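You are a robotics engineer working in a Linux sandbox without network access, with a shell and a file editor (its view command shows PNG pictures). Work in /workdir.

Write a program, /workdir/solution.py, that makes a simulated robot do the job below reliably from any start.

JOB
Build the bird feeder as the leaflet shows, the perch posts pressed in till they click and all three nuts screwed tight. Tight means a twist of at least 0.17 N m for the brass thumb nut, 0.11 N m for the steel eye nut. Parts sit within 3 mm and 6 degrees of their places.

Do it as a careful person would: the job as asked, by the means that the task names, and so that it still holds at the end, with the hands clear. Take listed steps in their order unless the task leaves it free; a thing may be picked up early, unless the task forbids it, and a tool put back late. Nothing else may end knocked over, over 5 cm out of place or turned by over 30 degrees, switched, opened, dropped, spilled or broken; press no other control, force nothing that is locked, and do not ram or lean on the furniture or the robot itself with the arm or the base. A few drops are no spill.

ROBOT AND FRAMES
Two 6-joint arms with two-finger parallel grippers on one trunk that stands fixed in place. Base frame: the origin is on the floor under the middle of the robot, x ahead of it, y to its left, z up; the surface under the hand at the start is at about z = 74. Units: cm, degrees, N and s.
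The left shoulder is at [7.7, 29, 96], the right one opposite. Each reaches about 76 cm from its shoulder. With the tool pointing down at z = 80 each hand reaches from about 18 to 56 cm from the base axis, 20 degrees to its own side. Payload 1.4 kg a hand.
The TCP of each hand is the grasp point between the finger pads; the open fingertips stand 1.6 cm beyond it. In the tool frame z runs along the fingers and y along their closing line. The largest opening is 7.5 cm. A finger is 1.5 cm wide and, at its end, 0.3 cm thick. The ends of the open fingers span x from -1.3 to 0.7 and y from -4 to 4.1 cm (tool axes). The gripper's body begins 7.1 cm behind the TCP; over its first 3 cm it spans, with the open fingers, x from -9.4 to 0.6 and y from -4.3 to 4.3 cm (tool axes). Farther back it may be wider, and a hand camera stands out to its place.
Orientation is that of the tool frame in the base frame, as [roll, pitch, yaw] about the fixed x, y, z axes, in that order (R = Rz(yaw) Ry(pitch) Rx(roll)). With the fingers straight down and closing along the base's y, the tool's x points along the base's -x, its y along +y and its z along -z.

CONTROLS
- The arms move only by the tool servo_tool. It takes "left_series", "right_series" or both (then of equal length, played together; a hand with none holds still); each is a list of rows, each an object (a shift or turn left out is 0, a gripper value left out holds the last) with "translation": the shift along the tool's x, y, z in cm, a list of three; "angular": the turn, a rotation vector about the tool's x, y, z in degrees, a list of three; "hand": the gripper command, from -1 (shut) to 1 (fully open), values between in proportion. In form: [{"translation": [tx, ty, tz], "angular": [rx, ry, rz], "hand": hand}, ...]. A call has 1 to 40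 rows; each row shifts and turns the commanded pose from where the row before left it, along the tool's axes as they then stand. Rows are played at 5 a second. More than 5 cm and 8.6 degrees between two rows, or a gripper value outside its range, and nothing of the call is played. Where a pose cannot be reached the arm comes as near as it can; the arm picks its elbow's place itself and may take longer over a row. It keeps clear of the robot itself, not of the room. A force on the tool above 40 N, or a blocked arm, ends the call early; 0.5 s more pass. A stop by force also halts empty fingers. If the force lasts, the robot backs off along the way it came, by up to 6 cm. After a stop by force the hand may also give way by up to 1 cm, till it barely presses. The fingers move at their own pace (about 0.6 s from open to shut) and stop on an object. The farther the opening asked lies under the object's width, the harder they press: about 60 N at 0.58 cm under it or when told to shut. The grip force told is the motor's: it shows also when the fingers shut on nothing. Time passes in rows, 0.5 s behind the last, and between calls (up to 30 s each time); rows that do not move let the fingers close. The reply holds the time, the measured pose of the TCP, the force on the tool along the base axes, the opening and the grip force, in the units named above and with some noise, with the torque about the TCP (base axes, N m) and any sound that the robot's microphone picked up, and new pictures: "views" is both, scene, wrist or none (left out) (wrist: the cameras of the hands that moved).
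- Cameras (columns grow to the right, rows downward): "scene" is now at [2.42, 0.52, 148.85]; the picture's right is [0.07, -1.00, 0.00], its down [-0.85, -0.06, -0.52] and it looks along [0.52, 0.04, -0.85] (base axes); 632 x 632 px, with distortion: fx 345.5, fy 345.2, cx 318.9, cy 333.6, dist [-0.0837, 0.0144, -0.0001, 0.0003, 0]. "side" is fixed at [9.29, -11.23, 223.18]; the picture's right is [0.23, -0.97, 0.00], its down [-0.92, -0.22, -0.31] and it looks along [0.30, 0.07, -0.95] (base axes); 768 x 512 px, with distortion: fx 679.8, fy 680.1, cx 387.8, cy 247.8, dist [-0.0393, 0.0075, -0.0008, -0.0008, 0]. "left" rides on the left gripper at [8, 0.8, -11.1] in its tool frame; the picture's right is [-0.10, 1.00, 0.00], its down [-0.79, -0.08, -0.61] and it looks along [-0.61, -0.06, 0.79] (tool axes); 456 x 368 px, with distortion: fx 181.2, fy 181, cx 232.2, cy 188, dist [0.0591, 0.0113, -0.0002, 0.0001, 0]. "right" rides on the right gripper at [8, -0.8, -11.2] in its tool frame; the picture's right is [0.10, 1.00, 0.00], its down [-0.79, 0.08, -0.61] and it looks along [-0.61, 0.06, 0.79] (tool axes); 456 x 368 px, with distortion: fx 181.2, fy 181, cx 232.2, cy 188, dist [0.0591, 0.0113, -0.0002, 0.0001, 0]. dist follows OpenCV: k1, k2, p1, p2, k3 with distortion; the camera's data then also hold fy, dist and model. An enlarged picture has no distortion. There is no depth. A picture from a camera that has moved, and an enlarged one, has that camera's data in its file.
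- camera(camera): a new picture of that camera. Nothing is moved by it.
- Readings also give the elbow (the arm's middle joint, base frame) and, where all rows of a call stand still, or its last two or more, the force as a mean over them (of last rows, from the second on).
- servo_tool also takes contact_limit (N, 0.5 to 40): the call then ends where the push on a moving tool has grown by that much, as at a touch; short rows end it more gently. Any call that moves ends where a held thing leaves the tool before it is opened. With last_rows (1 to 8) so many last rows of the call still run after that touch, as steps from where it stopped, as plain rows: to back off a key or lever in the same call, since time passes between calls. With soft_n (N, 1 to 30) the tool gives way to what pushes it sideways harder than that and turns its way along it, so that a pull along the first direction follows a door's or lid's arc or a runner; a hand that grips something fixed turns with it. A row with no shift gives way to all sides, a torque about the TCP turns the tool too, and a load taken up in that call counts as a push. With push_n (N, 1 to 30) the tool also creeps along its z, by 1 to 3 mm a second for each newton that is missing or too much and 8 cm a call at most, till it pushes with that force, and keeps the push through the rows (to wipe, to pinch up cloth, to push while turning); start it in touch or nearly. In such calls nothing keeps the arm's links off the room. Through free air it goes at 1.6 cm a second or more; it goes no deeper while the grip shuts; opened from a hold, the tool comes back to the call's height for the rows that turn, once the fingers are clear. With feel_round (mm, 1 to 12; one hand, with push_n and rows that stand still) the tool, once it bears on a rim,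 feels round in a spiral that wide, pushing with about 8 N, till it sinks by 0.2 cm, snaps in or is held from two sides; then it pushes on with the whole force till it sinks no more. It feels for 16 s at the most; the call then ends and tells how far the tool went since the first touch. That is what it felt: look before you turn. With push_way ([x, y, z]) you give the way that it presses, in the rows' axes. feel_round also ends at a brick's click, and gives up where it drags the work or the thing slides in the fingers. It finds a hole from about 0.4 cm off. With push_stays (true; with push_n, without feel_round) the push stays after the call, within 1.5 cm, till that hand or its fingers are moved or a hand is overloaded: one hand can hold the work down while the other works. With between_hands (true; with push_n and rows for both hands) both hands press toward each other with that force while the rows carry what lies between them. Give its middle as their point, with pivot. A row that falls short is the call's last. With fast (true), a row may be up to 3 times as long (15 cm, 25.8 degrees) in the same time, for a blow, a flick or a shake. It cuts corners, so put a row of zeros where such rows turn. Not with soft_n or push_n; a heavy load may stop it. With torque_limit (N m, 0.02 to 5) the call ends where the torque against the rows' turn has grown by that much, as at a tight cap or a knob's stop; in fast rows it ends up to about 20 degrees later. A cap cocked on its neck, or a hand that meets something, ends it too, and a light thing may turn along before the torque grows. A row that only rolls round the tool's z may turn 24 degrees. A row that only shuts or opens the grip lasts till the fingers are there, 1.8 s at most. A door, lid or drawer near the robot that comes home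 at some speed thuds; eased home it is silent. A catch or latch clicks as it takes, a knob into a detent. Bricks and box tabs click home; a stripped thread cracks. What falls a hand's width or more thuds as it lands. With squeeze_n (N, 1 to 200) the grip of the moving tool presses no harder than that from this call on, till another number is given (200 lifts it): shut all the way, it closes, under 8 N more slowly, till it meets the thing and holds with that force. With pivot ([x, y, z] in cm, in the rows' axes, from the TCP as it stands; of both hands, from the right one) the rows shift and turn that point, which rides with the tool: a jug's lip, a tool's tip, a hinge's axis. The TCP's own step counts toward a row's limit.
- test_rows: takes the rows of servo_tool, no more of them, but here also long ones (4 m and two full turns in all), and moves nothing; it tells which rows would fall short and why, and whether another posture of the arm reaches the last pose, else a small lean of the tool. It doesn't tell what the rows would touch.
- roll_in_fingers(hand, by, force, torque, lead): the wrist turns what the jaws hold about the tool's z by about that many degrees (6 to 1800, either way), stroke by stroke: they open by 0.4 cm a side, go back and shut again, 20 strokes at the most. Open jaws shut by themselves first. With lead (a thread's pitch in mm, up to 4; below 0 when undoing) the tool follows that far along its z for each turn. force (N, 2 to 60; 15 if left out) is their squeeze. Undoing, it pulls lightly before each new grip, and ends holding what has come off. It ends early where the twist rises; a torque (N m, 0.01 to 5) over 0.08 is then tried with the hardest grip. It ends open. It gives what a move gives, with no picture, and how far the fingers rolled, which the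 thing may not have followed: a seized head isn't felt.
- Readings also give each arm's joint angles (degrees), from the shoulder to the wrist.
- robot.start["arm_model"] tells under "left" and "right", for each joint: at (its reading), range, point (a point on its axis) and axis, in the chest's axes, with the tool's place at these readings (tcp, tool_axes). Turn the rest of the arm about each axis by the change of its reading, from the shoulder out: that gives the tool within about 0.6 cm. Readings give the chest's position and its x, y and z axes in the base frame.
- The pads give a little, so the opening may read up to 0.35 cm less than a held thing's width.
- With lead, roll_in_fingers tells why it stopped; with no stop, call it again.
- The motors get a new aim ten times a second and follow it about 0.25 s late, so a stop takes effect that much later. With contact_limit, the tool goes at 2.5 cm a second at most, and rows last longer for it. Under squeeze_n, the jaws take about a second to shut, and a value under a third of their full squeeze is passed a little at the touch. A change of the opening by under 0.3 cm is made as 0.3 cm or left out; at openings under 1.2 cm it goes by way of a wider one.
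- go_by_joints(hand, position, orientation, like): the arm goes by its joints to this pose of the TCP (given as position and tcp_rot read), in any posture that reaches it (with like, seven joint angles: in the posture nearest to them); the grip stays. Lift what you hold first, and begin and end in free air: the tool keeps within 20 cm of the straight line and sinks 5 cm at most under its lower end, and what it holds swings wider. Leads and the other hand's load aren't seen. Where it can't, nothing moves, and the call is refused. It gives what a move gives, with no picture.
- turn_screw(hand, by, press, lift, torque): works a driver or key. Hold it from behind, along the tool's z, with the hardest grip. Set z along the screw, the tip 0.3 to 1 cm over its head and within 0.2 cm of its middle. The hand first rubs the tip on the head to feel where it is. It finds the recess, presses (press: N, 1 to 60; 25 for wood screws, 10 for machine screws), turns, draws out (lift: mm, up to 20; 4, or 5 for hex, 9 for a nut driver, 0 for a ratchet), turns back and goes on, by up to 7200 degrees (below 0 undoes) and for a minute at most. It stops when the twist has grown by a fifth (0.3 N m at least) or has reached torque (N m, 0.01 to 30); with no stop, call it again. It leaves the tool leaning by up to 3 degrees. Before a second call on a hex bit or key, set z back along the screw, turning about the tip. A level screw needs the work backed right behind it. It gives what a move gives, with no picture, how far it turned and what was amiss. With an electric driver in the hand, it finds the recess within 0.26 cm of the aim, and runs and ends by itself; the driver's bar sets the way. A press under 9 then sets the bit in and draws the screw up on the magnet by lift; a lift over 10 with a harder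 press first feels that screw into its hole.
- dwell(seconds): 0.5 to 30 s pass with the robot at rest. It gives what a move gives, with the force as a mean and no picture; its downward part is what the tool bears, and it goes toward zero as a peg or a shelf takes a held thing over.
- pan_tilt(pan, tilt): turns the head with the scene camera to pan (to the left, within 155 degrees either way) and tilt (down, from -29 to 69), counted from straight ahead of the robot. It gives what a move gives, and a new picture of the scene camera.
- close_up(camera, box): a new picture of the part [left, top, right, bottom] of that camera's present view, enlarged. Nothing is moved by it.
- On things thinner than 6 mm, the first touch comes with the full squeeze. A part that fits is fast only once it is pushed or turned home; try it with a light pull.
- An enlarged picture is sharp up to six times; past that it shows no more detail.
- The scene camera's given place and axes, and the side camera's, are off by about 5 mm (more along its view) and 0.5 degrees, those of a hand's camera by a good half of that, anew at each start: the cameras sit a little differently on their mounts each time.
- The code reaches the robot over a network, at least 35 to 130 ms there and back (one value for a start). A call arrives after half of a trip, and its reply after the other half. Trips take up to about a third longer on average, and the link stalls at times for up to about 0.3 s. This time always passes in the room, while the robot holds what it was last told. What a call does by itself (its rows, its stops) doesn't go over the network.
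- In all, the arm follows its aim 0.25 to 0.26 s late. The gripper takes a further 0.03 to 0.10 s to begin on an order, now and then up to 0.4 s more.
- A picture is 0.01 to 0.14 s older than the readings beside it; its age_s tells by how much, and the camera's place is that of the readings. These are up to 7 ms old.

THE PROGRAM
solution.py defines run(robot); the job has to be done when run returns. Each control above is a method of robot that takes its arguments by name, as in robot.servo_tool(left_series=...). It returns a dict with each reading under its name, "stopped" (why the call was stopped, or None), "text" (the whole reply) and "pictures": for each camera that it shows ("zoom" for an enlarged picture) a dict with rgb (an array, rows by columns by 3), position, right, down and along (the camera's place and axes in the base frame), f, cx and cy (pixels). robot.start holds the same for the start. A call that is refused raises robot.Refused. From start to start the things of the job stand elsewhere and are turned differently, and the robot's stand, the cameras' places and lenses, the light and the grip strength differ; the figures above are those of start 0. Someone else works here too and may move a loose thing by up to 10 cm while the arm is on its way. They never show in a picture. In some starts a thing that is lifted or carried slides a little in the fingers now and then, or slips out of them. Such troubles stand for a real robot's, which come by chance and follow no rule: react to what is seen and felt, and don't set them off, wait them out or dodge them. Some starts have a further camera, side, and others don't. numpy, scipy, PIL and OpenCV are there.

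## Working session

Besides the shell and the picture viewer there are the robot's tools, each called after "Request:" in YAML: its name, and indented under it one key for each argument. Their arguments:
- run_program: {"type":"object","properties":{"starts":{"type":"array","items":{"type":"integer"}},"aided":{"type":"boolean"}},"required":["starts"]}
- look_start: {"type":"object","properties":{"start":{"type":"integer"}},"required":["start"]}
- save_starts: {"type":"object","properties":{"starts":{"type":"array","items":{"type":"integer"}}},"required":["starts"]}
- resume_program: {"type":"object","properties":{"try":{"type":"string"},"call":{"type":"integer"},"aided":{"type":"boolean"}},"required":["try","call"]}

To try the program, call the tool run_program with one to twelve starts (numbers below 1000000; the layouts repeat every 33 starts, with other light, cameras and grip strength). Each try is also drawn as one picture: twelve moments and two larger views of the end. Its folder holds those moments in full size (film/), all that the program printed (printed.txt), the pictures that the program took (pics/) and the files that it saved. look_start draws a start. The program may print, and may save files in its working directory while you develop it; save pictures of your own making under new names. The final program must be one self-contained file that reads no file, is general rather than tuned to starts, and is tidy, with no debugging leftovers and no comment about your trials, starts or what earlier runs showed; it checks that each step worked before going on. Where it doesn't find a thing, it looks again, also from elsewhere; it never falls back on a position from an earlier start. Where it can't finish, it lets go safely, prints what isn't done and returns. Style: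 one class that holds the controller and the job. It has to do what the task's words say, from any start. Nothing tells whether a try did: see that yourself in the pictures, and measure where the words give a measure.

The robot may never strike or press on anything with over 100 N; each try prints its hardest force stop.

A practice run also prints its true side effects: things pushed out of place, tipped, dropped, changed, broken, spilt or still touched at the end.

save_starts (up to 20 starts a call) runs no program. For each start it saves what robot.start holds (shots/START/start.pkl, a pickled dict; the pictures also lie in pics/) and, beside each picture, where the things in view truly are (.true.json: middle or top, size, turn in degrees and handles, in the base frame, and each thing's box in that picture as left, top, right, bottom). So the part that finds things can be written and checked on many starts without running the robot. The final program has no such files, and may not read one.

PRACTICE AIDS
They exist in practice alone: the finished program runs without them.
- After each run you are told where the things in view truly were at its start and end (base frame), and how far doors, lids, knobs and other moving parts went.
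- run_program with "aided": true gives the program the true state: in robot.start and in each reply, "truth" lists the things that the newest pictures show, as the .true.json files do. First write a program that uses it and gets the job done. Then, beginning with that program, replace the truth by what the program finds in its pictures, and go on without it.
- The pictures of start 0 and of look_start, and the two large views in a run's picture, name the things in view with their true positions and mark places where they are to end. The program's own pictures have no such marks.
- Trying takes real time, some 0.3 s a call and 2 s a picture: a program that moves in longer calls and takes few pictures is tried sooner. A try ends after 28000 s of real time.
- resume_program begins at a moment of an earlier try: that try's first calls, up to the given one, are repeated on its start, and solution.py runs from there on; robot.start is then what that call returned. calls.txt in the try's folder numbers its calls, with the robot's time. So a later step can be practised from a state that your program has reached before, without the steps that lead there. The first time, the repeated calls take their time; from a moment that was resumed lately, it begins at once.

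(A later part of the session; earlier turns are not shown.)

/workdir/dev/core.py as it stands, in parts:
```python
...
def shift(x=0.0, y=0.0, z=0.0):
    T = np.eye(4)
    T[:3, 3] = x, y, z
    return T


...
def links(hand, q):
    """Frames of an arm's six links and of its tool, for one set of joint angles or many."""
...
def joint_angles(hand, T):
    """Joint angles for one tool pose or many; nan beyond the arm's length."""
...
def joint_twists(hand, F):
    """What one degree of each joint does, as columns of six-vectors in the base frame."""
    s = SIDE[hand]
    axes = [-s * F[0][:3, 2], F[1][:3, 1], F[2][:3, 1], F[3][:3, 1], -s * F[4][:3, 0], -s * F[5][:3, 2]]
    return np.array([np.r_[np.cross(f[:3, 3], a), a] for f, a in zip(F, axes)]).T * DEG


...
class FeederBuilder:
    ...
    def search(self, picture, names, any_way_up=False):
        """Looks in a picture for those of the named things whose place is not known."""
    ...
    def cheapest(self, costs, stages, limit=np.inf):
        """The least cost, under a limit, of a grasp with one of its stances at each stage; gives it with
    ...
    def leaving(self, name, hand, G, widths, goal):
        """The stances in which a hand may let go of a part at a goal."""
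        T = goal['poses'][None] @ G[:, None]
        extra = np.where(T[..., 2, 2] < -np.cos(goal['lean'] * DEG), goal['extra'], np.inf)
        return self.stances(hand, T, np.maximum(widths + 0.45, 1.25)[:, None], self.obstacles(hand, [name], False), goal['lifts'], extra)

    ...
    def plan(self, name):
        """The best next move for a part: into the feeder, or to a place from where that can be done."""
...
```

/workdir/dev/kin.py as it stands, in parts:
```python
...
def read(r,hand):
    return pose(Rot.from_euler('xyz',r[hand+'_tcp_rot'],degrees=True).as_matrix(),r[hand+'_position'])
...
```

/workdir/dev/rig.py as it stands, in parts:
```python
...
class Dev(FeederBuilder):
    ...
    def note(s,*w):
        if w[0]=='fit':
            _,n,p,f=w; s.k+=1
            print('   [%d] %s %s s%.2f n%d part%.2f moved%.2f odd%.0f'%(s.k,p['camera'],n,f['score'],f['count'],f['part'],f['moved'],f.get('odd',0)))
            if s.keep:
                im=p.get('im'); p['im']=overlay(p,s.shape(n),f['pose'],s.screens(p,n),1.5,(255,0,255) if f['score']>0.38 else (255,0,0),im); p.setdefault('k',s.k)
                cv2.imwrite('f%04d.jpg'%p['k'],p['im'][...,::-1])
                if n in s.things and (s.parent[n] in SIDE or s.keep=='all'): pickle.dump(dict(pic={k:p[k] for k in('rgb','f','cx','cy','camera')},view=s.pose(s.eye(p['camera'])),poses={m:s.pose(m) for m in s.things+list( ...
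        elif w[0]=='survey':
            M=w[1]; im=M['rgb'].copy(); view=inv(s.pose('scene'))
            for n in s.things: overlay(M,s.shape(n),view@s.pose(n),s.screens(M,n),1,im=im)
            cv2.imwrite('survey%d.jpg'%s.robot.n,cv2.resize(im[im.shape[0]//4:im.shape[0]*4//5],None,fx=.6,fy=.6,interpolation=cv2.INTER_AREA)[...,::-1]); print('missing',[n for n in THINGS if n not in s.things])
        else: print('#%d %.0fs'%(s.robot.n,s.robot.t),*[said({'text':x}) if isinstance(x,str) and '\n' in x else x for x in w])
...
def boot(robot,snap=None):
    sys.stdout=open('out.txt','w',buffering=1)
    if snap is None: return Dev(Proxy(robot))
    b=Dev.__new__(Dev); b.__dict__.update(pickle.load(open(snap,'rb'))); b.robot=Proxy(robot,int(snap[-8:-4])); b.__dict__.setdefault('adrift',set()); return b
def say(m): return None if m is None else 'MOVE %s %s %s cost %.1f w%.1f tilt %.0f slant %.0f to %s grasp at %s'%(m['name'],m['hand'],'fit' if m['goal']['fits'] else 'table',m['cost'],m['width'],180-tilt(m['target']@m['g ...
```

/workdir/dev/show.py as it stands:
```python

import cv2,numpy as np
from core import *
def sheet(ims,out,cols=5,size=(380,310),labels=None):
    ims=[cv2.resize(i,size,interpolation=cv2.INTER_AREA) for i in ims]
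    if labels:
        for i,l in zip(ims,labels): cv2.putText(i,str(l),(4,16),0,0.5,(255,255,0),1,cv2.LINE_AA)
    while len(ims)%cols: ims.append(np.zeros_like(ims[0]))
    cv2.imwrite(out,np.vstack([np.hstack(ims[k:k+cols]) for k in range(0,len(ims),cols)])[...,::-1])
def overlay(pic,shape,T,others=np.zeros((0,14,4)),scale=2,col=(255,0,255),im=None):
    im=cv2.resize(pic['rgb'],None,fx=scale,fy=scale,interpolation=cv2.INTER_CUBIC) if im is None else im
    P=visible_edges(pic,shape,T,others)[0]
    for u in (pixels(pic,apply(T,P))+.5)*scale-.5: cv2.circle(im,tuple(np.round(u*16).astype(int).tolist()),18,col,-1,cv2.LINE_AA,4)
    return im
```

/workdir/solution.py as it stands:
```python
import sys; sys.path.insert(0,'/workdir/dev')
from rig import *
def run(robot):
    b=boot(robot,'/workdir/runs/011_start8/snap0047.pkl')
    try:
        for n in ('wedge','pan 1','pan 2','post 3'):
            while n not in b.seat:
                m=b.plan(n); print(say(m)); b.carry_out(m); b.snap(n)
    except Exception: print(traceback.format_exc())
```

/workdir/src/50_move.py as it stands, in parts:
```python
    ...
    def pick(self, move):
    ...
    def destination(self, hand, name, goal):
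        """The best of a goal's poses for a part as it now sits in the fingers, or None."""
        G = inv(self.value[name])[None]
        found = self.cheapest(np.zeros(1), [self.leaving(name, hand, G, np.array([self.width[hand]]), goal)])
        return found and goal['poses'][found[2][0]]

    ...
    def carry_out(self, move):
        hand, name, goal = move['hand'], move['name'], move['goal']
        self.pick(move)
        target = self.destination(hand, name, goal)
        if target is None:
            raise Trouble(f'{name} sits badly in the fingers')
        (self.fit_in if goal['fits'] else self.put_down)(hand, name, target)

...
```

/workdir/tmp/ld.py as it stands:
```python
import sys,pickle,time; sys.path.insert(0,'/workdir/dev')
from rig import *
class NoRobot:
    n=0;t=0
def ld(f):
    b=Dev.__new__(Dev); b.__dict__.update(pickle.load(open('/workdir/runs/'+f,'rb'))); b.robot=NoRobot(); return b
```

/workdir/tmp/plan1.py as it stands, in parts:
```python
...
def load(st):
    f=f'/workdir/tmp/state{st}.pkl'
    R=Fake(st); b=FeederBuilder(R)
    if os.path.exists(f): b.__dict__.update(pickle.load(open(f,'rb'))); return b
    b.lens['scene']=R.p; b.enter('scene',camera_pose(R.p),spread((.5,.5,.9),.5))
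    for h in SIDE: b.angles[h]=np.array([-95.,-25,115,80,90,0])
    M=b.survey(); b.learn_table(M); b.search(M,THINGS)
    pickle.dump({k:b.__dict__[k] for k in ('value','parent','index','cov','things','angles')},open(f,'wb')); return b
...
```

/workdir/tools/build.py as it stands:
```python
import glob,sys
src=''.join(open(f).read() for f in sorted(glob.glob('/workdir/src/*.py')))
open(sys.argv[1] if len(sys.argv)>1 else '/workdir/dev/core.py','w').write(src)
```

Request:
resume_program:
  try: "011_start8"
  call: 47

```text
start 8: the program ran to its end; ended at 140 s after 76 calls; force stops 0; side effects: gr seed pan1 is still touched; picture: runs/014_start8/film.png
truly, at the start (base frame, cm): feeder floor middle [42.5, 3.3, 82.5], turned -92.0 degrees; seed wedge middle [28.0, 10.3, 75.8], turned -86.0 degrees; steel seed pan middle [28.4, -21.2, 74.9], turned -83.0 degrees; blue water cup middle [62.6, -37.9, 75.5], turned -53.0 degrees; perch rail middle [33.9, 35.2, 74.5], turned -88.0 degrees; hopper end middle [51.8, -17.8, 80.8], turned -91.0 degrees; clear hopper pane middle [48.9, -28.4, 78.4], turned -91.0 degrees; steel seed pan middle [47.9, -48.7, 74.9], turned -139.0 degrees; blue water cup middle [35.8, -30.5, 75.5], turned 6.0 degrees; perch rail middle [38.7, 34.5, 74.5], turned -90.0 degrees; hopper end middle [51.5, -39.0, 80.8], turned 89.0 degrees; clear hopper pane middle [54.5, -28.5, 78.4], turned -91.0 degrees; green feeder roof middle [53.0, 30.3, 76.7], turned -171.0 degrees; hanger bar middle [26.4, 31.6, 74.8], turned -103.0 degrees; green perch post middle [29.8, -36.0, 74.8], turned 13.0 degrees; green perch post middle [28.0, -1.5, 74.8], turned 91.0 degrees
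truly, at the end (base frame, cm): feeder floor middle [42.5, 3.3, 82.5], turned -92.0 degrees; seed wedge middle [42.5, 3.3, 76.8], turned -92.0 degrees; steel seed pan middle [47.4, 3.1, 75.9], turned -92.0 degrees; blue water cup middle [62.6, -37.9, 75.5], turned -53.0 degrees; perch rail middle [33.9, 35.2, 74.5], turned -88.0 degrees; hopper end middle [51.8, -17.8, 80.8], turned -91.0 degrees; clear hopper pane middle [48.9, -28.4, 78.4], turned -91.0 degrees; steel seed pan middle [48.0, -48.7, 78.8], turned -139.0 degrees; blue water cup middle [35.8, -30.5, 75.5], turned 6.0 degrees; perch rail middle [38.7, 34.5, 74.5], turned -90.0 degrees; hopper end middle [51.5, -39.0, 80.8], turned 89.0 degrees; clear hopper pane middle [54.5, -28.5, 78.4], turned -91.0 degrees; green feeder roof middle [53.0, 30.3, 76.7], turned -171.0 degrees; hanger bar middle [26.4, 31.6, 74.8], turned -103.0 degrees; green perch post middle [29.8, -36.0, 74.8], turned 13.0 degrees; green perch post middle [28.0, -1.5, 74.8], turned 91.0 degrees
```

```bash
cd /workdir; cat > tools/last.sh <<'E'
#!/bin/bash
# prints the log of the newest run (without fit lines unless $1=all)
d=$(ls -d /workdir/runs/*_start* | tail -1); echo $d
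if [ "$1" = all ]; then cat $d/out.txt; else grep -v '^   \[' $d/out.txt | grep -v confirm; fi
E
chmod +x tools/last.sh; tools/last.sh
```

```text
/workdir/runs/014_start8
MOVE wedge left fit cost 2.3 w3.9 tilt 5 slant 0 to [42.68  3.37 75.14] grasp at [-3.6  0.   2.6]
#57 45s before closing [-0.11  0.06 -0.02 -0.    0.   -0.  ] [-1.1, 0.3, 1.2]
#58 46s closed 3.84 3.94
#60 48s in hand [-0.03  0.01  0.04 -0.03  0.25 -0.08]
#67 62s seen [ 0.12  0.    0.21  0.16  0.2  -0.29]
#73 67s aimed [-0.01 -0.06  0.01 -0.13 -0.19  0.13]
#74 70s pushed [-0.01 -0.    0.06  0.07 -0.29  0.13] [0.9, -1.5, 4.5]
#75 70s seen [ 0.04  0.09  0.05  0.17 -0.12  0.07]
#78 73s left at [-0.12  0.04 -0.02  4.88  0.67  0.3 ]
SNAP 78 wedge t=73
MOVE pan 1 right fit cost 1.8 w4.0 tilt 15 slant 0 to [47.53  3.25 74.95] grasp at [-2.42  0.    2.63]
#90 98s before closing [-0.15  0.08  0.05 -0.    0.    0.  ] [-0.4, 0.4, 0.3]
#91 100s closed 3.93 3.96
#93 102s in hand [ 0.14 -0.03 -0.14  0.22  0.54 -0.01]
#100 114s seen [ 0.23 -0.07  0.29  1.69  0.56  0.6 ]
#106 118s aimed [ 0.05 -0.04  0.02 -0.25 -0.15  0.02]
#107 121s pushed [-0.   -0.01  0.   -0.16 -0.04  0.09] [-2.0, -2.9, 2.9]
#108 121s seen [-0.17 -0.   -0.02 -0.12 -0.05  0.22]
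#111 123s left at [ 0.04  0.05  0.07 -0.65 -0.21  0.31]
SNAP 111 pan 1 t=123
MOVE pan 2 right fit cost 2.0 w4.0 tilt 15 slant 0 to [37.7   3.56 75.02] grasp at [-2.42  0.    2.63]
#120 137s before closing [ 0.06 -0.04 -0.1  -0.    0.    0.  ] [0.5, -0.2, 0.8]
#121 138s closed 3.93 3.96
#123 140s in hand [-0.03  0.01  0.23 -0.32 -0.5  -0.04]
Traceback (most recent call last):
  File "solution.py", line 8, in run
    m=b.plan(n); print(say(m)); b.carry_out(m); b.snap(n)
                                ~~~~~~~~~~~^^^
  File "/workdir/dev/core.py", line 1793, in carry_out
    raise Trouble(f'{name} sits badly in the fingers')
core.Trouble: pan 2 sits badly in the fingers
```

```bash
cd /workdir; python3 - <<'E'
p='/workdir/src/50_move.py'; s=open(p).read()
s=s.replace("""        found = self.cheapest(np.zeros(1), [self.leaving(name, hand, G, np.array([self.width[hand]]), goal)])
""","""        raised = dict(goal, poses=shift(0, 0, 0.35) @ goal['poses'])
        found = self.cheapest(np.zeros(1), [self.leaving(name, hand, G, np.array([self.width[hand]]), raised)])
""")
s=s.replace("""        self.pick(move)
        target""","""        self.pick(move)
        self.note('snap')
        target""")
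open(p,'w').write(s)
p='/workdir/dev/rig.py'; s=open(p).read()
s=s.replace("        elif w[0]=='survey':","        elif w[0]=='snap': s.snap(*w[1:])\n        elif w[0]=='survey':")
open(p,'w').write(s)
E
cat > tools/mk.py <<'E'
#!/usr/bin/env python3
"""mk.py RUN CALL 'body' -> writes a dev solution.py"""
import sys,subprocess,textwrap
snap='' if sys.argv[1]=='-' else ",'/workdir/runs/%s/snap%04d.pkl'"%(sys.argv[1],int(sys.argv[2]))
open('/workdir/solution.py','w').write('''import sys; sys.path.insert(0,'/workdir/dev')
from rig import *
def run(robot):
    b=boot(robot%s)
    def do(*names):
        for n in names:
            while n not in b.seat:
                m=b.plan(n); print(say(m)); b.carry_out(m); b.snap(n)
    try:
%s
    except Exception: print(traceback.format_exc())
'''%(snap,textwrap.indent(sys.argv[3],' '*8)))
subprocess.run(['python3','/workdir/tools/build.py'],cwd='/workdir')
E
chmod +x tools/mk.py; tools/mk.py 014_start8 111 "do('pan 2','post 3','post 1')"
```

```text
(no output)
```

Request:
resume_program:
  try: "014_start8"
  call: 111

```text
start 8: the program ran to its end; ended at 272 s after 133 calls; force stops 1, the hardest at 47 N; side effects: none; picture: runs/015_start8/film.png
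truly, at the start (base frame, cm): feeder floor middle [42.5, 3.3, 82.5], turned -92.0 degrees; seed wedge middle [28.0, 10.3, 75.8], turned -86.0 degrees; steel seed pan middle [28.4, -21.2, 74.9], turned -83.0 degrees; blue water cup middle [62.6, -37.9, 75.5], turned -53.0 degrees; perch rail middle [33.9, 35.2, 74.5], turned -88.0 degrees; hopper end middle [51.8, -17.8, 80.8], turned -91.0 degrees; clear hopper pane middle [48.9, -28.4, 78.4], turned -91.0 degrees; steel seed pan middle [47.9, -48.7, 74.9], turned -139.0 degrees; blue water cup middle [35.8, -30.5, 75.5], turned 6.0 degrees; perch rail middle [38.7, 34.5, 74.5], turned -90.0 degrees; hopper end middle [51.5, -39.0, 80.8], turned 89.0 degrees; clear hopper pane middle [54.5, -28.5, 78.4], turned -91.0 degrees; green feeder roof middle [53.0, 30.3, 76.7], turned -171.0 degrees; hanger bar middle [26.4, 31.6, 74.8], turned -103.0 degrees; green perch post middle [29.8, -36.0, 74.8], turned 13.0 degrees; green perch post middle [28.0, -1.5, 74.8], turned 91.0 degrees
truly, at the end (base frame, cm): feeder floor middle [43.4, 3.4, 82.5], turned -92.0 degrees; seed wedge middle [43.5, 3.5, 76.8], turned -92.0 degrees; steel seed pan middle [48.4, 3.2, 75.9], turned -92.0 degrees; blue water cup middle [62.6, -37.9, 75.5], turned -53.0 degrees; perch rail middle [33.9, 35.2, 74.5], turned -88.0 degrees; hopper end middle [51.8, -17.8, 80.8], turned -91.0 degrees; clear hopper pane middle [48.9, -28.4, 78.4], turned -91.0 degrees; steel seed pan middle [38.5, 3.6, 75.9], turned -92.0 degrees; blue water cup middle [35.8, -30.5, 75.5], turned 6.0 degrees; perch rail middle [38.7, 34.5, 74.5], turned -90.0 degrees; hopper end middle [51.5, -39.0, 80.8], turned 89.0 degrees; clear hopper pane middle [54.5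, -28.5, 78.4], turned -91.0 degrees; green feeder roof middle [53.0, 30.3, 76.7], turned -171.0 degrees; hanger bar middle [26.4, 31.6, 74.8], turned -103.0 degrees; green perch post middle [36.2, -8.4, 76.6], turned -117.0 degrees; green perch post middle [35.6, 13.8, 77.2], turned -136.0 degrees
```

```bash
cd /workdir; tools/last.sh
```

```text
/workdir/runs/015_start8
MOVE pan 2 right fit cost 2.0 w4.0 tilt 15 slant 0 to [37.7   3.56 75.02] grasp at [-2.42  0.    2.63]
#120 137s before closing [ 0.01 -0.08  0.   -0.    0.    0.  ] [1.0, 0.4, 1.4]
#121 139s closed 3.93 3.96
#123 140s in hand [-0.09 -0.05  0.08 -0.08 -0.41 -0.11]
SNAP 123  t=140
#130 148s seen [-0.02 -0.13  0.56  2.94  1.63  0.95]
#138 154s aimed [ 0.03  0.05  0.05  0.12  0.15 -0.06]
#139 157s pushed [ 0.05  0.04  0.08  0.21  0.16 -0.08] [-0.7, 0.2, 4.6]
#140 157s seen [-0.1  -0.02  0.16  0.69 -0.04  0.03]
#143 159s left at [ 0.19 -0.05  0.15 -0.51 -0.36  0.06]
SNAP 143 pan 2 t=159
MOVE post 3 left fit cost 2.2 w1.6 tilt 40 slant 0 to [34.73 13.64 75.04] grasp at [0.   0.83 2.78]
#154 178s before closing [-0.04  0.01  0.05 -0.   -0.   -0.  ] [-0.8, 0.6, 1.0]
#155 179s closed 1.43 1.59
#157 181s in hand [-0.   -0.   -0.01 -0.22  0.42 -0.2 ]
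SNAP 157  t=181
#164 186s seen [ 0.01 -0.04  0.09 -0.05 -0.24 -0.12]
#171 191s aimed [ 0.02  0.01  0.06 -0.06  0.03  0.02]
#172 194s pushed [-0.19  0.03  0.05  0.27  0.97 -0.08] [-0.9, -0.6, 4.6]
#173 194s seen [ 0.    0.14  0.05  0.45  1.09 -0.07]
#174 197s pressed [-0.75  0.81 -0.26  4.17  5.34 -1.33] [-5.6, -1.3, 18.9] []
#175 197s seen [-0.58  0.92 -0.26  4.35  5.45 -1.27]
#179 201s left at [-0.63  0.87  0.21 -0.45  0.44 -1.34]
SNAP 179 post 3 t=201
MOVE post 1 right table cost 2.8 w1.6 tilt 0 slant 0 to [ 30.69 -24.9   74.8 ] grasp at [0.   1.05 1.65]
#180 204s anchored [-0.43  0.06  0.35  0.    0.    0.  ] [ 0.03  0.03 -0.02 -0.   -0.   -0.  ]
#192 221s before closing [-0.02 -0.04  0.05 -0.   -0.   -0.  ] [-0.8, 0.0, 2.7]
#193 222s closed 1.46 1.59
#195 223s in hand [-0.   -0.    0.02  0.01 -0.07  0.08]
SNAP 195  t=223
#202 230s put [-0.16  0.06 -0.1  -0.   -0.   -0.  ] [-1.9, 0.2, 9.2]
SNAP 206 post 1 t=234
MOVE post 1 right fit cost 2.6 w1.6 tilt 55 slant 0 to [34.17 -6.44 75.06] grasp at [0.   1.28 2.45]
#217 242s before closing [-0.04  0.1   0.08 -0.   -0.   -0.  ] [-0.4, -0.3, 0.5]
#218 242s closed 1.46 1.59
#220 244s in hand [-0.13 -0.   -0.03 -0.41 -0.33  0.59]
SNAP 220  t=244
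#227 251s seen [-0.03 -0.48 -0.03 -0.18 -0.29  0.54]
#235 256s aimed [ 0.03  0.04  0.04  0.1  -0.13 -0.13]
#236 259s pushed [ 0.22  0.16  0.52  1.52 -1.36  0.3 ] [-5.4, 1.7, 11.5]
#237 265s felt [ 0.31  0.58  0.07  3.16 -1.57  0.33] [0.7, -0.1, 0.6] ['the right tool went since the first touch: [0.36, -0.11, -0.64]', 'stops so far: 1, the hardest at 47 N', 'stopped in row 2 (right hand): it sank and bears again, or is held from two sides; the commanded pose is now the measured one']
#238 265s seen [ 0.31  0.59  0.15  3.02 -1.38  0.3 ]
#239 268s pressed [ 0.59  1.22 -0.21  5.79 -3.48  1.  ] [-5.5, 1.6, 20.6] ['stops so far: 1, the hardest at 47 N']
#240 268s seen [ 0.52  0.78  0.06  2.04 -1.1   1.08]
#244 272s left at [ 0.93  0.44 -0.81  0.55 -2.48  1.22]
SNAP 244 post 1 t=272
```

```bash
cd /workdir; cat > tools/pics.py <<'E'
#!/usr/bin/env python3
"""pics.py [RUN] k1 k2 ... | a-b  -> tmp/a.jpg of the fit overlays"""
import sys,glob,os,cv2; sys.path.insert(0,'/workdir/dev')
from show import sheet
a=sys.argv[1:]; d=sorted(glob.glob('/workdir/runs/*_start*'))[-1]
if '_' in a[0]: d='/workdir/runs/'+a.pop(0)
fs=sorted(glob.glob(d+'/f0*.jpg')+glob.glob(d+'/f1*.jpg')+glob.glob(d+'/f2*.jpg')); out=[]
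for x in a:
    lo,hi=(map(int,x.split('-')) if '-' in x else (int(x),int(x)))
    out+=[f for f in fs if lo<=int(f[-8:-4])<=hi]
n=len(out); cols=1 if n==1 else 2 if n<=4 else 3 if n<=9 else 4 if n<=16 else 5
w={1:800,2:600,3:450,4:360,5:300}[cols]
if os.path.exists('/workdir/tmp/a.jpg'): os.remove('/workdir/tmp/a.jpg')
sheet([cv2.imread(f)[...,::-1] for f in out],'/workdir/tmp/a.jpg',cols,(w,int(w*.8)),[f[-8:-4] for f in out])
E
chmod +x tools/pics.py; tools/last.sh all | sed -n '/^#157/,/SNAP 179/p;/^#227/,$p' | grep -v floor
```

```text
#157 181s in hand [-0.   -0.   -0.01 -0.22  0.42 -0.2 ]
SNAP 157  t=181
   [106] left roof s0.83 n115 part0.27 moved0.11 odd1
   [107] left rail 1 s0.75 n219 part0.79 moved0.07 odd3
   [108] left rail 2 s0.92 n136 part0.67 moved0.09 odd2
   [110] left post 3 s0.50 n56 part0.89 moved0.04 odd1
   [112] left post 3 s0.51 n57 part0.90 moved0.04 odd1
   [114] scene post 3 s0.00 n0 part0.00 moved0.00 odd0
#164 186s seen [ 0.01 -0.04  0.09 -0.05 -0.24 -0.12]
   [116] left post 3 s0.51 n57 part0.90 moved0.03 odd1
#171 191s aimed [ 0.02  0.01  0.06 -0.06  0.03  0.02]
#172 194s pushed [-0.19  0.03  0.05  0.27  0.97 -0.08] [-0.9, -0.6, 4.6]
   [118] left post 3 s0.51 n57 part0.90 moved0.04 odd1
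#173 194s seen [ 0.    0.14  0.05  0.45  1.09 -0.07]
#174 197s pressed [-0.75  0.81 -0.26  4.17  5.34 -1.33] [-5.6, -1.3, 18.9] []
   [120] left post 3 s0.52 n56 part0.89 moved0.04 odd3
#175 197s seen [-0.58  0.92 -0.26  4.35  5.45 -1.27]
   [122] left post 3 s0.59 n92 part0.79 moved0.26 odd45
#179 201s left at [-0.63  0.87  0.21 -0.45  0.44 -1.34]
SNAP 179 post 3 t=201
#227 251s seen [-0.03 -0.48 -0.03 -0.18 -0.29  0.54]
   [154] right post 1 s0.74 n83 part0.72 moved0.00 odd0
#235 256s aimed [ 0.03  0.04  0.04  0.1  -0.13 -0.13]
#236 259s pushed [ 0.22  0.16  0.52  1.52 -1.36  0.3 ] [-5.4, 1.7, 11.5]
#237 265s felt [ 0.31  0.58  0.07  3.16 -1.57  0.33] [0.7, -0.1, 0.6] ['the right tool went since the first touch: [0.36, -0.11, -0.64]', 'stops so far: 1, the hardest at 47 N', 'stopped in row 2 (right hand): it sank and bears again, or is held from two sides; the commanded pose is now the measured one']
   [156] right post 1 s0.75 n56 part0.48 moved0.02 odd1
#238 265s seen [ 0.31  0.59  0.15  3.02 -1.38  0.3 ]
#239 268s pressed [ 0.59  1.22 -0.21  5.79 -3.48  1.  ] [-5.5, 1.6, 20.6] ['stops so far: 1, the hardest at 47 N']
   [158] right post 1 s0.83 n54 part0.47 moved0.08 odd0
#240 268s seen [ 0.52  0.78  0.06  2.04 -1.1   1.08]
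   [160] right post 1 s0.32 n61 part0.53 moved0.34 odd11
#244 272s left at [ 0.93  0.44 -0.81  0.55 -2.48  1.22]
SNAP 244 post 1 t=272
```

```bash
cd /workdir; tools/pics.py 111-122 149-160
```

```text
(no output)
```

View /workdir/tmp/a.jpg

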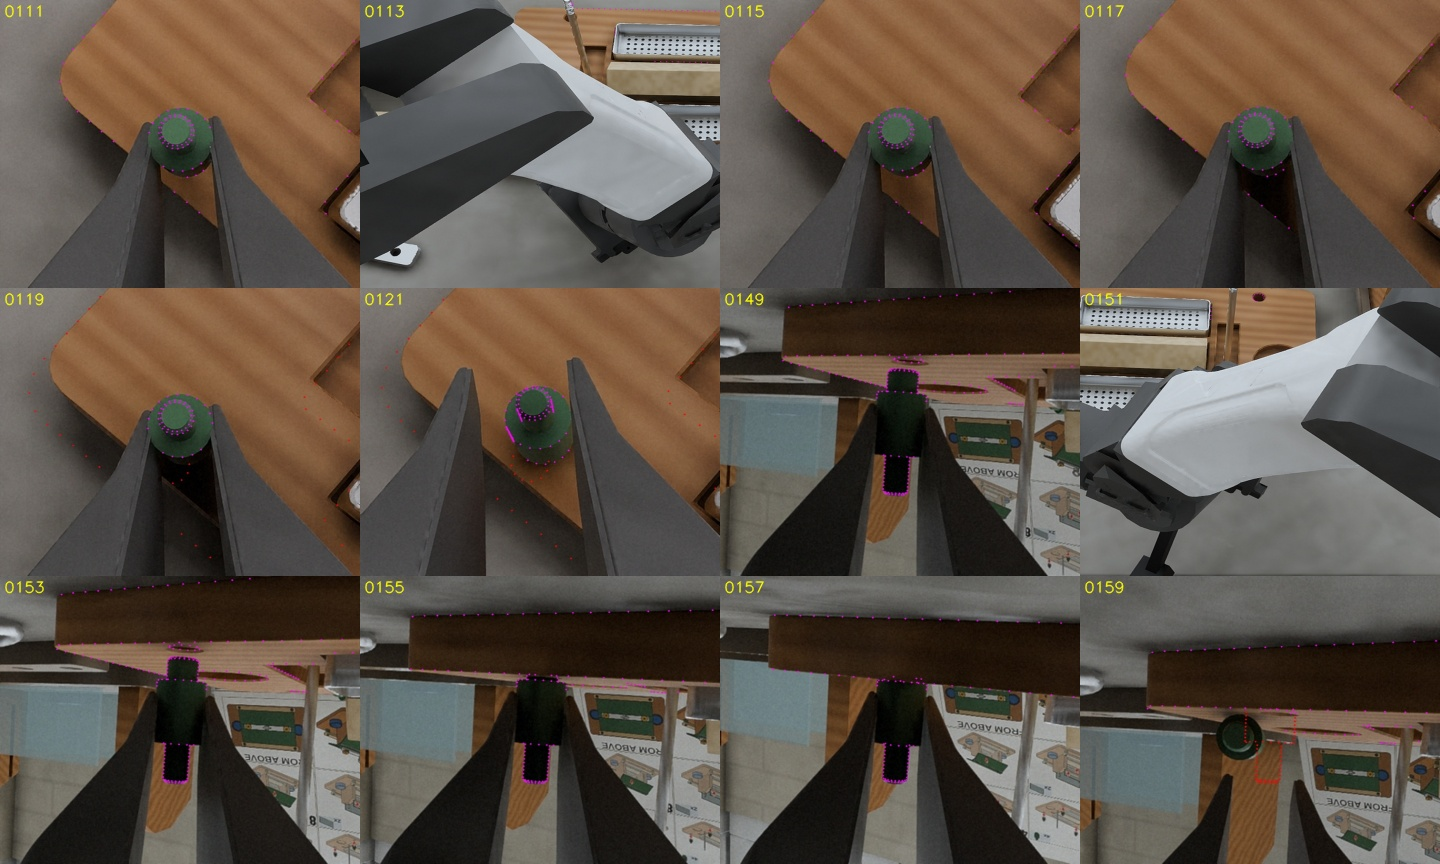

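```bash
cd /workdir; cat > tmp/t.py <<'E'
from ld import *
import re
for st in (8,1):
  L=pickle.load(open(f'../runs/012_start{st}/L.pkl','rb'))
  lines=[l for l in open(f'../runs/012_start{st}/moves.txt') if l[0]!=' ']
  for h in SIDE:
    X=[];Y=[]
    for r,l in zip(L,lines):
        m=re.search(h[0]+r' p\[.*?\] F(\[.*?\]) M(\[.*?\])',l)
        if not m: continue
        F,M=np.array(eval(m[1])),np.array(eval(m[2]))
        q=joint_angles(h,r['rd'][h]); J=joint_twists(h,links(h,q))/DEG; p=r['rd'][h][:3,3]
        tau=np.r_[F,M*100+np.cross(p,F)]@J/100
        X.append((q-joint_angles(h,r['cmd'][h]))*DEG); Y.append(tau)
    X=np.array(X);Y=np.array(Y)
    print(st,h,'K',np.array([np.polyfit(X[:,j],Y[:,j],1)[0] for j in range(6)]),'corr',np.array([np.corrcoef(X[:,j],Y[:,j])[0,1] for j in range(6)]),'sd tau',Y.std(0),'mean dq',X.mean(0)/DEG)
E
cd tmp; python3 t.py
```

```text
8 left K [  5.48  -1.43   3.63 -33.69   5.25   2.78] corr [ 0.04 -0.01  0.04 -0.27  0.05  0.19] sd tau [0.22 0.27 0.51 0.42 0.09 0.05] mean dq [ 0.11  0.12 -0.14  0.11  0.24  0.24]
8 right K [ 14.46 -36.98  22.96 -40.   -11.98   1.12] corr [ 0.24 -0.35  0.22 -0.4  -0.17  0.07] sd tau [0.14 0.25 0.51 0.42 0.06 0.04] mean dq [ 0.07  0.05  0.02 -0.07  0.02  0.09]
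1 left K [ 20.92 -26.11  12.7  -35.94 -27.18   2.93] corr [ 0.1  -0.33  0.11 -0.34 -0.27  0.15] sd tau [0.22 0.25 0.49 0.4  0.1  0.04] mean dq [-0.01 -0.05  0.14 -0.09 -0.05 -0.01]
1 right K [ 42.1   -6.56  -0.19 -21.92  -9.28   6.54] corr [ 0.28 -0.08 -0.   -0.21 -0.15  0.32] sd tau [0.16 0.26 0.54 0.44 0.07 0.04] mean dq [ 0.03  0.15 -0.27  0.16 -0.24 -0.04]
```

```bash
cd /workdir; tools/mk.py 015_start8 179 "
L=[]; h='left'
def rec(): L.append(dict(cmd=b.command[h],rd=b.reading[h],F=b.reply[h+'_force'],M=b.reply[h+'_ft_torque']))
for R in (turn(1,180),turn(1,150),turn(2,40)@turn(0,20)@turn(1,200)):
    T=shift(26,14,74)@R@shift(0,0,-1.6)
    b.travel(h,shift(0,0,4)@T,1.3); b.glide(h,shift(0,0,0.8)@T)
    for d in [(0,0,-1.4),(0,0,-.6),(0,0,-.6),(.6,0,0),(-1.2,0,0),(.6,.8,0),(0,-1.6,0),(0,.8,0),(0,0,1.2)]:
        print(b.slide(h,np.array(d),0.15),end=' '); rec()
    b.slide(h,5*UP)
pickle.dump(L,open('L.pkl','wb'))
b.loosen('floor',level_spread(b.pose('floor'),np.zeros(3),1,2)); b.park(h)
p=b.zoom('scene',apply(b.pose('floor'),SHAPES['floor']['corners'])); b.refit(p,'floor',b.slack('floor'))
n='post 3'; b.enter(n,b.seat[n],spread(0.1,1),'floor'); b.inspect('scene',n); print(b.value[n])
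G=shift(0,0,2.6)@turn(2,90)@turn(1,180); b.enter(n,b.seat[n],spread(0.1,1),'floor')
def tool(z=0): return shift(0,0,z)@b.pose(n)@G
b.travel(h,tool(5),3.5); b.look_around(h); b.inspect(h,n,['floor']); print(b.value[n])
b.glide(h,tool(1.5)); b.inspect(h,n,['floor']); print(b.value[n]); b.home_in(h,tool,0.1); b.inspect(h,n,['floor']); print(b.value[n])
b.grip(h,0,50); b.snap()
for k in range(9):
    b.slide(h,-0.4*UP,0.15); print(k,b.reading[h][:3,3],b.reply[h+'_force'],b.reply[h+'_ft_torque'],said(b.reply))
b.slide(h,3.4*UP,0.5); print(b.reading[h][:3,3],b.reply[h+'_force'])
b.grip(h,3.5); b.slide(h,2*UP);  b.loosen(n,spread(0.2,2)); b.inspect(h,n,['floor']); print(b.value[n])
"
```

```text
(no output)
```

Request:
resume_program:
  try: "015_start8"
  call: 179

```text
start 8: the program ran to its end; ended at 227 s after 19 calls; force stops 1, the hardest at 47 N; side effects: none; picture: runs/016_start8/film.png
truly, at the start (base frame, cm): feeder floor middle [42.5, 3.3, 82.5], turned -92.0 degrees; seed wedge middle [28.0, 10.3, 75.8], turned -86.0 degrees; steel seed pan middle [28.4, -21.2, 74.9], turned -83.0 degrees; blue water cup middle [62.6, -37.9, 75.5], turned -53.0 degrees; perch rail middle [33.9, 35.2, 74.5], turned -88.0 degrees; hopper end middle [51.8, -17.8, 80.8], turned -91.0 degrees; clear hopper pane middle [48.9, -28.4, 78.4], turned -91.0 degrees; steel seed pan middle [47.9, -48.7, 74.9], turned -139.0 degrees; blue water cup middle [35.8, -30.5, 75.5], turned 6.0 degrees; perch rail middle [38.7, 34.5, 74.5], turned -90.0 degrees; hopper end middle [51.5, -39.0, 80.8], turned 89.0 degrees; clear hopper pane middle [54.5, -28.5, 78.4], turned -91.0 degrees; green feeder roof middle [53.0, 30.3, 76.7], turned -171.0 degrees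; hanger bar middle [26.4, 31.6, 74.8], turned -103.0 degrees; green perch post middle [29.8, -36.0, 74.8], turned 13.0 degrees; green perch post middle [28.0, -1.5, 74.8], turned 91.0 degrees
truly, at the end (base frame, cm): feeder floor middle [43.0, 3.5, 82.5], turned -93.0 degrees; seed wedge middle [43.1, 3.5, 76.8], turned -93.0 degrees; steel seed pan middle [48.0, 3.2, 75.9], turned -93.0 degrees; blue water cup middle [62.6, -37.9, 75.5], turned -53.0 degrees; perch rail middle [33.9, 35.2, 74.5], turned -88.0 degrees; hopper end middle [51.8, -17.8, 80.8], turned -91.0 degrees; clear hopper pane middle [48.9, -28.4, 78.4], turned -91.0 degrees; steel seed pan middle [38.1, 3.7, 75.9], turned -93.0 degrees; blue water cup middle [35.8, -30.5, 75.5], turned 6.0 degrees; perch rail middle [38.7, 34.5, 74.5], turned -90.0 degrees; hopper end middle [51.5, -39.0, 80.8], turned 89.0 degrees; clear hopper pane middle [54.5, -28.5, 78.4], turned -91.0 degrees; green feeder roof middle [53.0, 30.3, 76.7], turned -171.0 degrees; hanger bar middle [26.4, 31.6, 74.8], turned -103.0 degrees; green perch post middle [29.8, -36.0, 74.8], turned 13.0 degrees; green perch post middle [35.4, 14.0, 77.2], turned -137.0 degrees
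```

```bash
cd /workdir; tools/last.sh; cat > tmp/t.py <<'E'
from ld import *
import glob
L=pickle.load(open(sorted(glob.glob('../runs/*_start8'))[-1]+'/L.pkl','rb')); h='left'
X=[];Y=[]
for r in L:
    F,M=np.array(r['F']),np.array(r['M'])
    q=joint_angles(h,r['rd']); J=joint_twists(h,links(h,q))/DEG; p=r['rd'][:3,3]
    Y.append(np.r_[F,M*100+np.cross(p,F)]@J/100); X.append((q-joint_angles(h,r['cmd']))*DEG)
    print(F,X[-1]/DEG,Y[-1])
X=np.array(X);Y=np.array(Y)
print('K',np.array([1/np.polyfit(Y[:,j],X[:,j],1)[0] for j in range(6)]),'corr',np.array([np.corrcoef(X[:,j],Y[:,j])[0,1] for j in range(6)]))
E
cd tmp; python3 t.py
```

```text
/workdir/runs/016_start8
#180 202s anchored [-0.43  0.06  0.35  0.    0.    0.  ] [ 0.04  0.03 -0.04 -0.   -0.   -0.  ]
None None None None None None None None None #194 227s route refused left hand would fall short: row 4 (row 4: the arm would meet the robot's body; short by 0.3 cm and 7.0 degrees; no clear posture reaches the last pose from here; it does with the tool turned by [-9.0, 11.0, -5.0] degrees about the base axes)
#195 227s route refused left hand would fall short: row 4 (row 4: the arm would meet the robot's body; short by 0.3 cm and 7.0 degrees; no clear posture reaches the last pose from here; it does with the tool turned by [-9.0, 11.0, -5.0] degrees about the base axes)
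#196 227s route refused left hand would fall short: row 4 (row 4: the arm would meet the robot's body; short by 0.3 cm and 7.0 degrees; no clear posture reaches the last pose from here; it does with the tool turned by [-9.0, 11.0, -5.0] degrees about the base axes)
#197 227s route refused left hand would fall short: row 4 (row 4: the arm would meet the robot's body; short by 0.3 cm and 7.0 degrees; no clear posture reaches the last pose from here; it does with the tool turned by [-9.0, 11.0, -5.0] degrees about the base axes)
#198 227s route refused left hand would fall short: row 4 (row 4: the arm would meet the robot's body; short by 0.3 cm and 7.0 degrees; no clear posture reaches the last pose from here; it does with the tool turned by [-9.0, 11.0, -5.0] degrees about the base axes)
Traceback (most recent call last):
  File "solution.py", line 15, in run
    b.travel(h,shift(0,0,4)@T,1.3); b.glide(h,shift(0,0,0.8)@T)
    ~~~~~~~~^^^^^^^^^^^^^^^^^^^^^^
  File "/workdir/dev/core.py", line 1632, in travel
    self.go(hand, goal, opening)
    ~~~~~~~^^^^^^^^^^^^^^^^^^^^^
  File "/workdir/dev/core.py", line 1609, in go
    raise Trouble(f'the {hand} arm finds no free way')
core.Trouble: the left arm finds no free way
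Traceback (most recent call last):
  File "/workdir/tmp/t.py", line 3, in <module>
    L=pickle.load(open(sorted(glob.glob('../runs/*_start8'))[-1]+'/L.pkl','rb')); h='left'
                  ~~~~^^^^^^^^^^^^^^^^^^^^^^^^^^^^^^^^^^^^^^^^^^^^^^^^^^^^^^^^^
FileNotFoundError: [Errno 2] No such file or directory: '../runs/016_start8/L.pkl'
```

```bash
cd /workdir; cat runs/016_start8/moves.txt; grep -B3 -A1 "stops so" runs/015_start8/moves.txt | head -20
```

```text
180 201.9 go_by_joints {'hand': 'left', 'position': [34.62764681663871, 13.243559151297895, 81.06551667103685], 'like': [57.5, 39.6, 0.0, 118.4, 34.3, 137.8, -76.1], 'orientation': [-177.38355452171052, -49.17334324636352, 39.75795535319539]} rows[0] l p[34.65, 13.22, 81.12] F[-0.5, 0.7, 0.5] M[0.03, -0.02, 0.01] w1.96 f0.1
    stops so far: 1, the hardest at 47 N
182 206.5 servo_tool {} rows[19] l p[25.9, 13.9, 79.5] F[2.2, -1.4, -0.9] M[0.01, -0.05, -0.05] w1.34 f0.0
    stops so far: 1, the hardest at 47 N
183 207.4 servo_tool {} rows[2] l p[25.79, 13.85, 76.34] F[0.5, -0.2, 0.4] M[0.03, -0.02, -0.02] w1.34 f0.0
    stops so far: 1, the hardest at 47 N
184 210.0 servo_tool {} rows[10] l p[25.69, 13.86, 75.48] F[2.5, 1.8, 26.0] M[-0.19, 0.03, 0.01] w1.33 f0.1
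    stops so far: 1, the hardest at 47 N
185 211.6 servo_tool {} rows[5] l p[25.45, 14.04, 75.3] F[3.3, 1.7, 29.9] M[-0.23, -0.12, 0.01] w1.33 f0.1
    stops so far: 1, the hardest at 47 N
186 213.1 servo_tool {} rows[5] l p[25.44, 14.04, 75.29] F[3.1, 3.1, 29.4] M[-0.19, -0.15, 0.01] w1.33 f0.0
    stops so far: 1, the hardest at 47 N
187 214.5 servo_tool {} rows[4] l p[25.55, 14.02, 75.24] F[0.7, 3.4, 31.4] M[-0.25, -0.32, 0.03] w1.33 f0.0
    stops so far: 1, the hardest at 47 N
188 216.9 servo_tool {} rows[9] l p[25.4, 14.03, 75.22] F[4.0, 3.1, 31.7] M[-0.19, -0.32, 0.08] w1.31 f0.1
    stops so far: 1, the hardest at 47 N
189 218.8 servo_tool {} rows[7] l p[25.6, 14.27, 75.26] F[0.2, -1.2, 30.4] M[0.21, -0.29, -0.05] w1.33 f0.1
    stops so far: 1, the hardest at 47 N
190 221.6 servo_tool {} rows[11] l p[25.64, 13.78, 75.33] F[2.2, 4.9, 30.2] M[-0.22, -0.29, 0.05] w1.29 f0.1
    stops so far: 1, the hardest at 47 N
191 223.4 servo_tool {} rows[6] l p[25.5, 14.0, 75.25] F[2.2, 2.8, 32.0] M[-0.22, -0.28, 0.01] w1.33 f0.0
    stops so far: 1, the hardest at 47 N
192 225.6 servo_tool {} rows[8] l p[26.17, 13.61, 75.66] F[0.0, 0.0, 0.2] M[0.01, 0.0, 0.03] w1.34 f0.0
    stops so far: 1, the hardest at 47 N
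193 226.7 servo_tool {} rows[3] l p[26.27, 13.54, 80.46] F[1.6, 0.4, -1.3] M[-0.01, -0.01, 0.01] w1.34 f0.2
    stops so far: 1, the hardest at 47 N
172 194.2 servo_tool {} rows[11] l p[34.0, 12.95, 77.61] F[-0.9, -0.6, 4.6] M[-0.01, 0.08, 0.01] w1.43 f55.0
174 196.9 servo_tool {'push_n': 20, 'push_way': [-0.6633353415870327, 0.0028059505146229725, 0.7483170125310029]} rows[10] l p[34.59, 13.31, 77.21] F[-5.6, -1.3, 18.9] M[-0.61, 0.58, -0.09] w1.45 f54.4
176 198.1 servo_tool {} rows[2] l p[34.6, 13.3, 77.62] F[-3.1, -3.6, 12.8] M[-1.27, 1.17, -0.15] w1.45 f55.0
    stops so far: 1, the hardest at 47 N
    stopped in row 2 (left hand): the force on the tool passed its limit at 47 N (the readings are from after the stop); the commanded pose is now the measured one
177 199.5 servo_tool {} rows[1] l p[34.56, 13.3, 77.71] F[0.2, 0.3, 1.1] M[0.05, 0.01, 0.01] w1.96 f0.0
    stops so far: 1, the hardest at 47 N
178 201.1 servo_tool {} rows[5] l p[34.55, 13.46, 81.11] F[0.5, -0.6, -1.4] M[-0.08, -0.03, 0.03] w1.96 f0.1
    stops so far: 1, the hardest at 47 N
180 203.9 go_by_joints {'hand': 'left', 'position': [34.62764681663871, 13.243559151297895, 81.06551667103685], 'like': [57.5, 39.6, 0.0, 118.4, 34.3, 137.8, -76.1], 'orientation': [-177.38355452171052, -49.17334324636352, 39.75795535319539]} rows[0] l p[34.65, 13.22, 81.1] F[-0.1, 0.8, 0.6] M[0.02, -0.03, -0.02] w1.96 f0.0
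    stops so far: 1, the hardest at 47 N
182 211.5 servo_tool {} rows[34] l p[-5.74, 50.18, 89.06] F[-0.4, 1.6, 0.3] M[0.03, -0.01, -0.01] w1.96 f0.0
    stops so far: 1, the hardest at 47 N
184 215.9 servo_tool {} rows[18] r p[29.27, -35.94, 81.46] F[-0.1, 0.2, 0.1] M[0.05, 0.01, -0.05] w3.93 f0.1
    stops so far: 1, the hardest at 47 N
187 217.2 servo_tool {} rows[2] r p[29.13, -35.99, 77.3] F[-0.2, 0.6, 0.8] M[0.0, 0.02, 0.0] w3.93 f0.0
    stops so far: 1, the hardest at 47 N
189 218.1 servo_tool {} rows[1] r p[29.43, -36.1, 77.27] F[-1.4, 0.8, 0.2] M[-0.02, 0.04, -0.01] w3.93 f0.1
    stops so far: 1, the hardest at 47 N
190 219.8 servo_tool {} rows[6] r p[29.57, -36.06, 75.82] F[-0.9, 0.2, 1.2] M[-0.03, 0.01, -0.02] w3.93 f0.1
```

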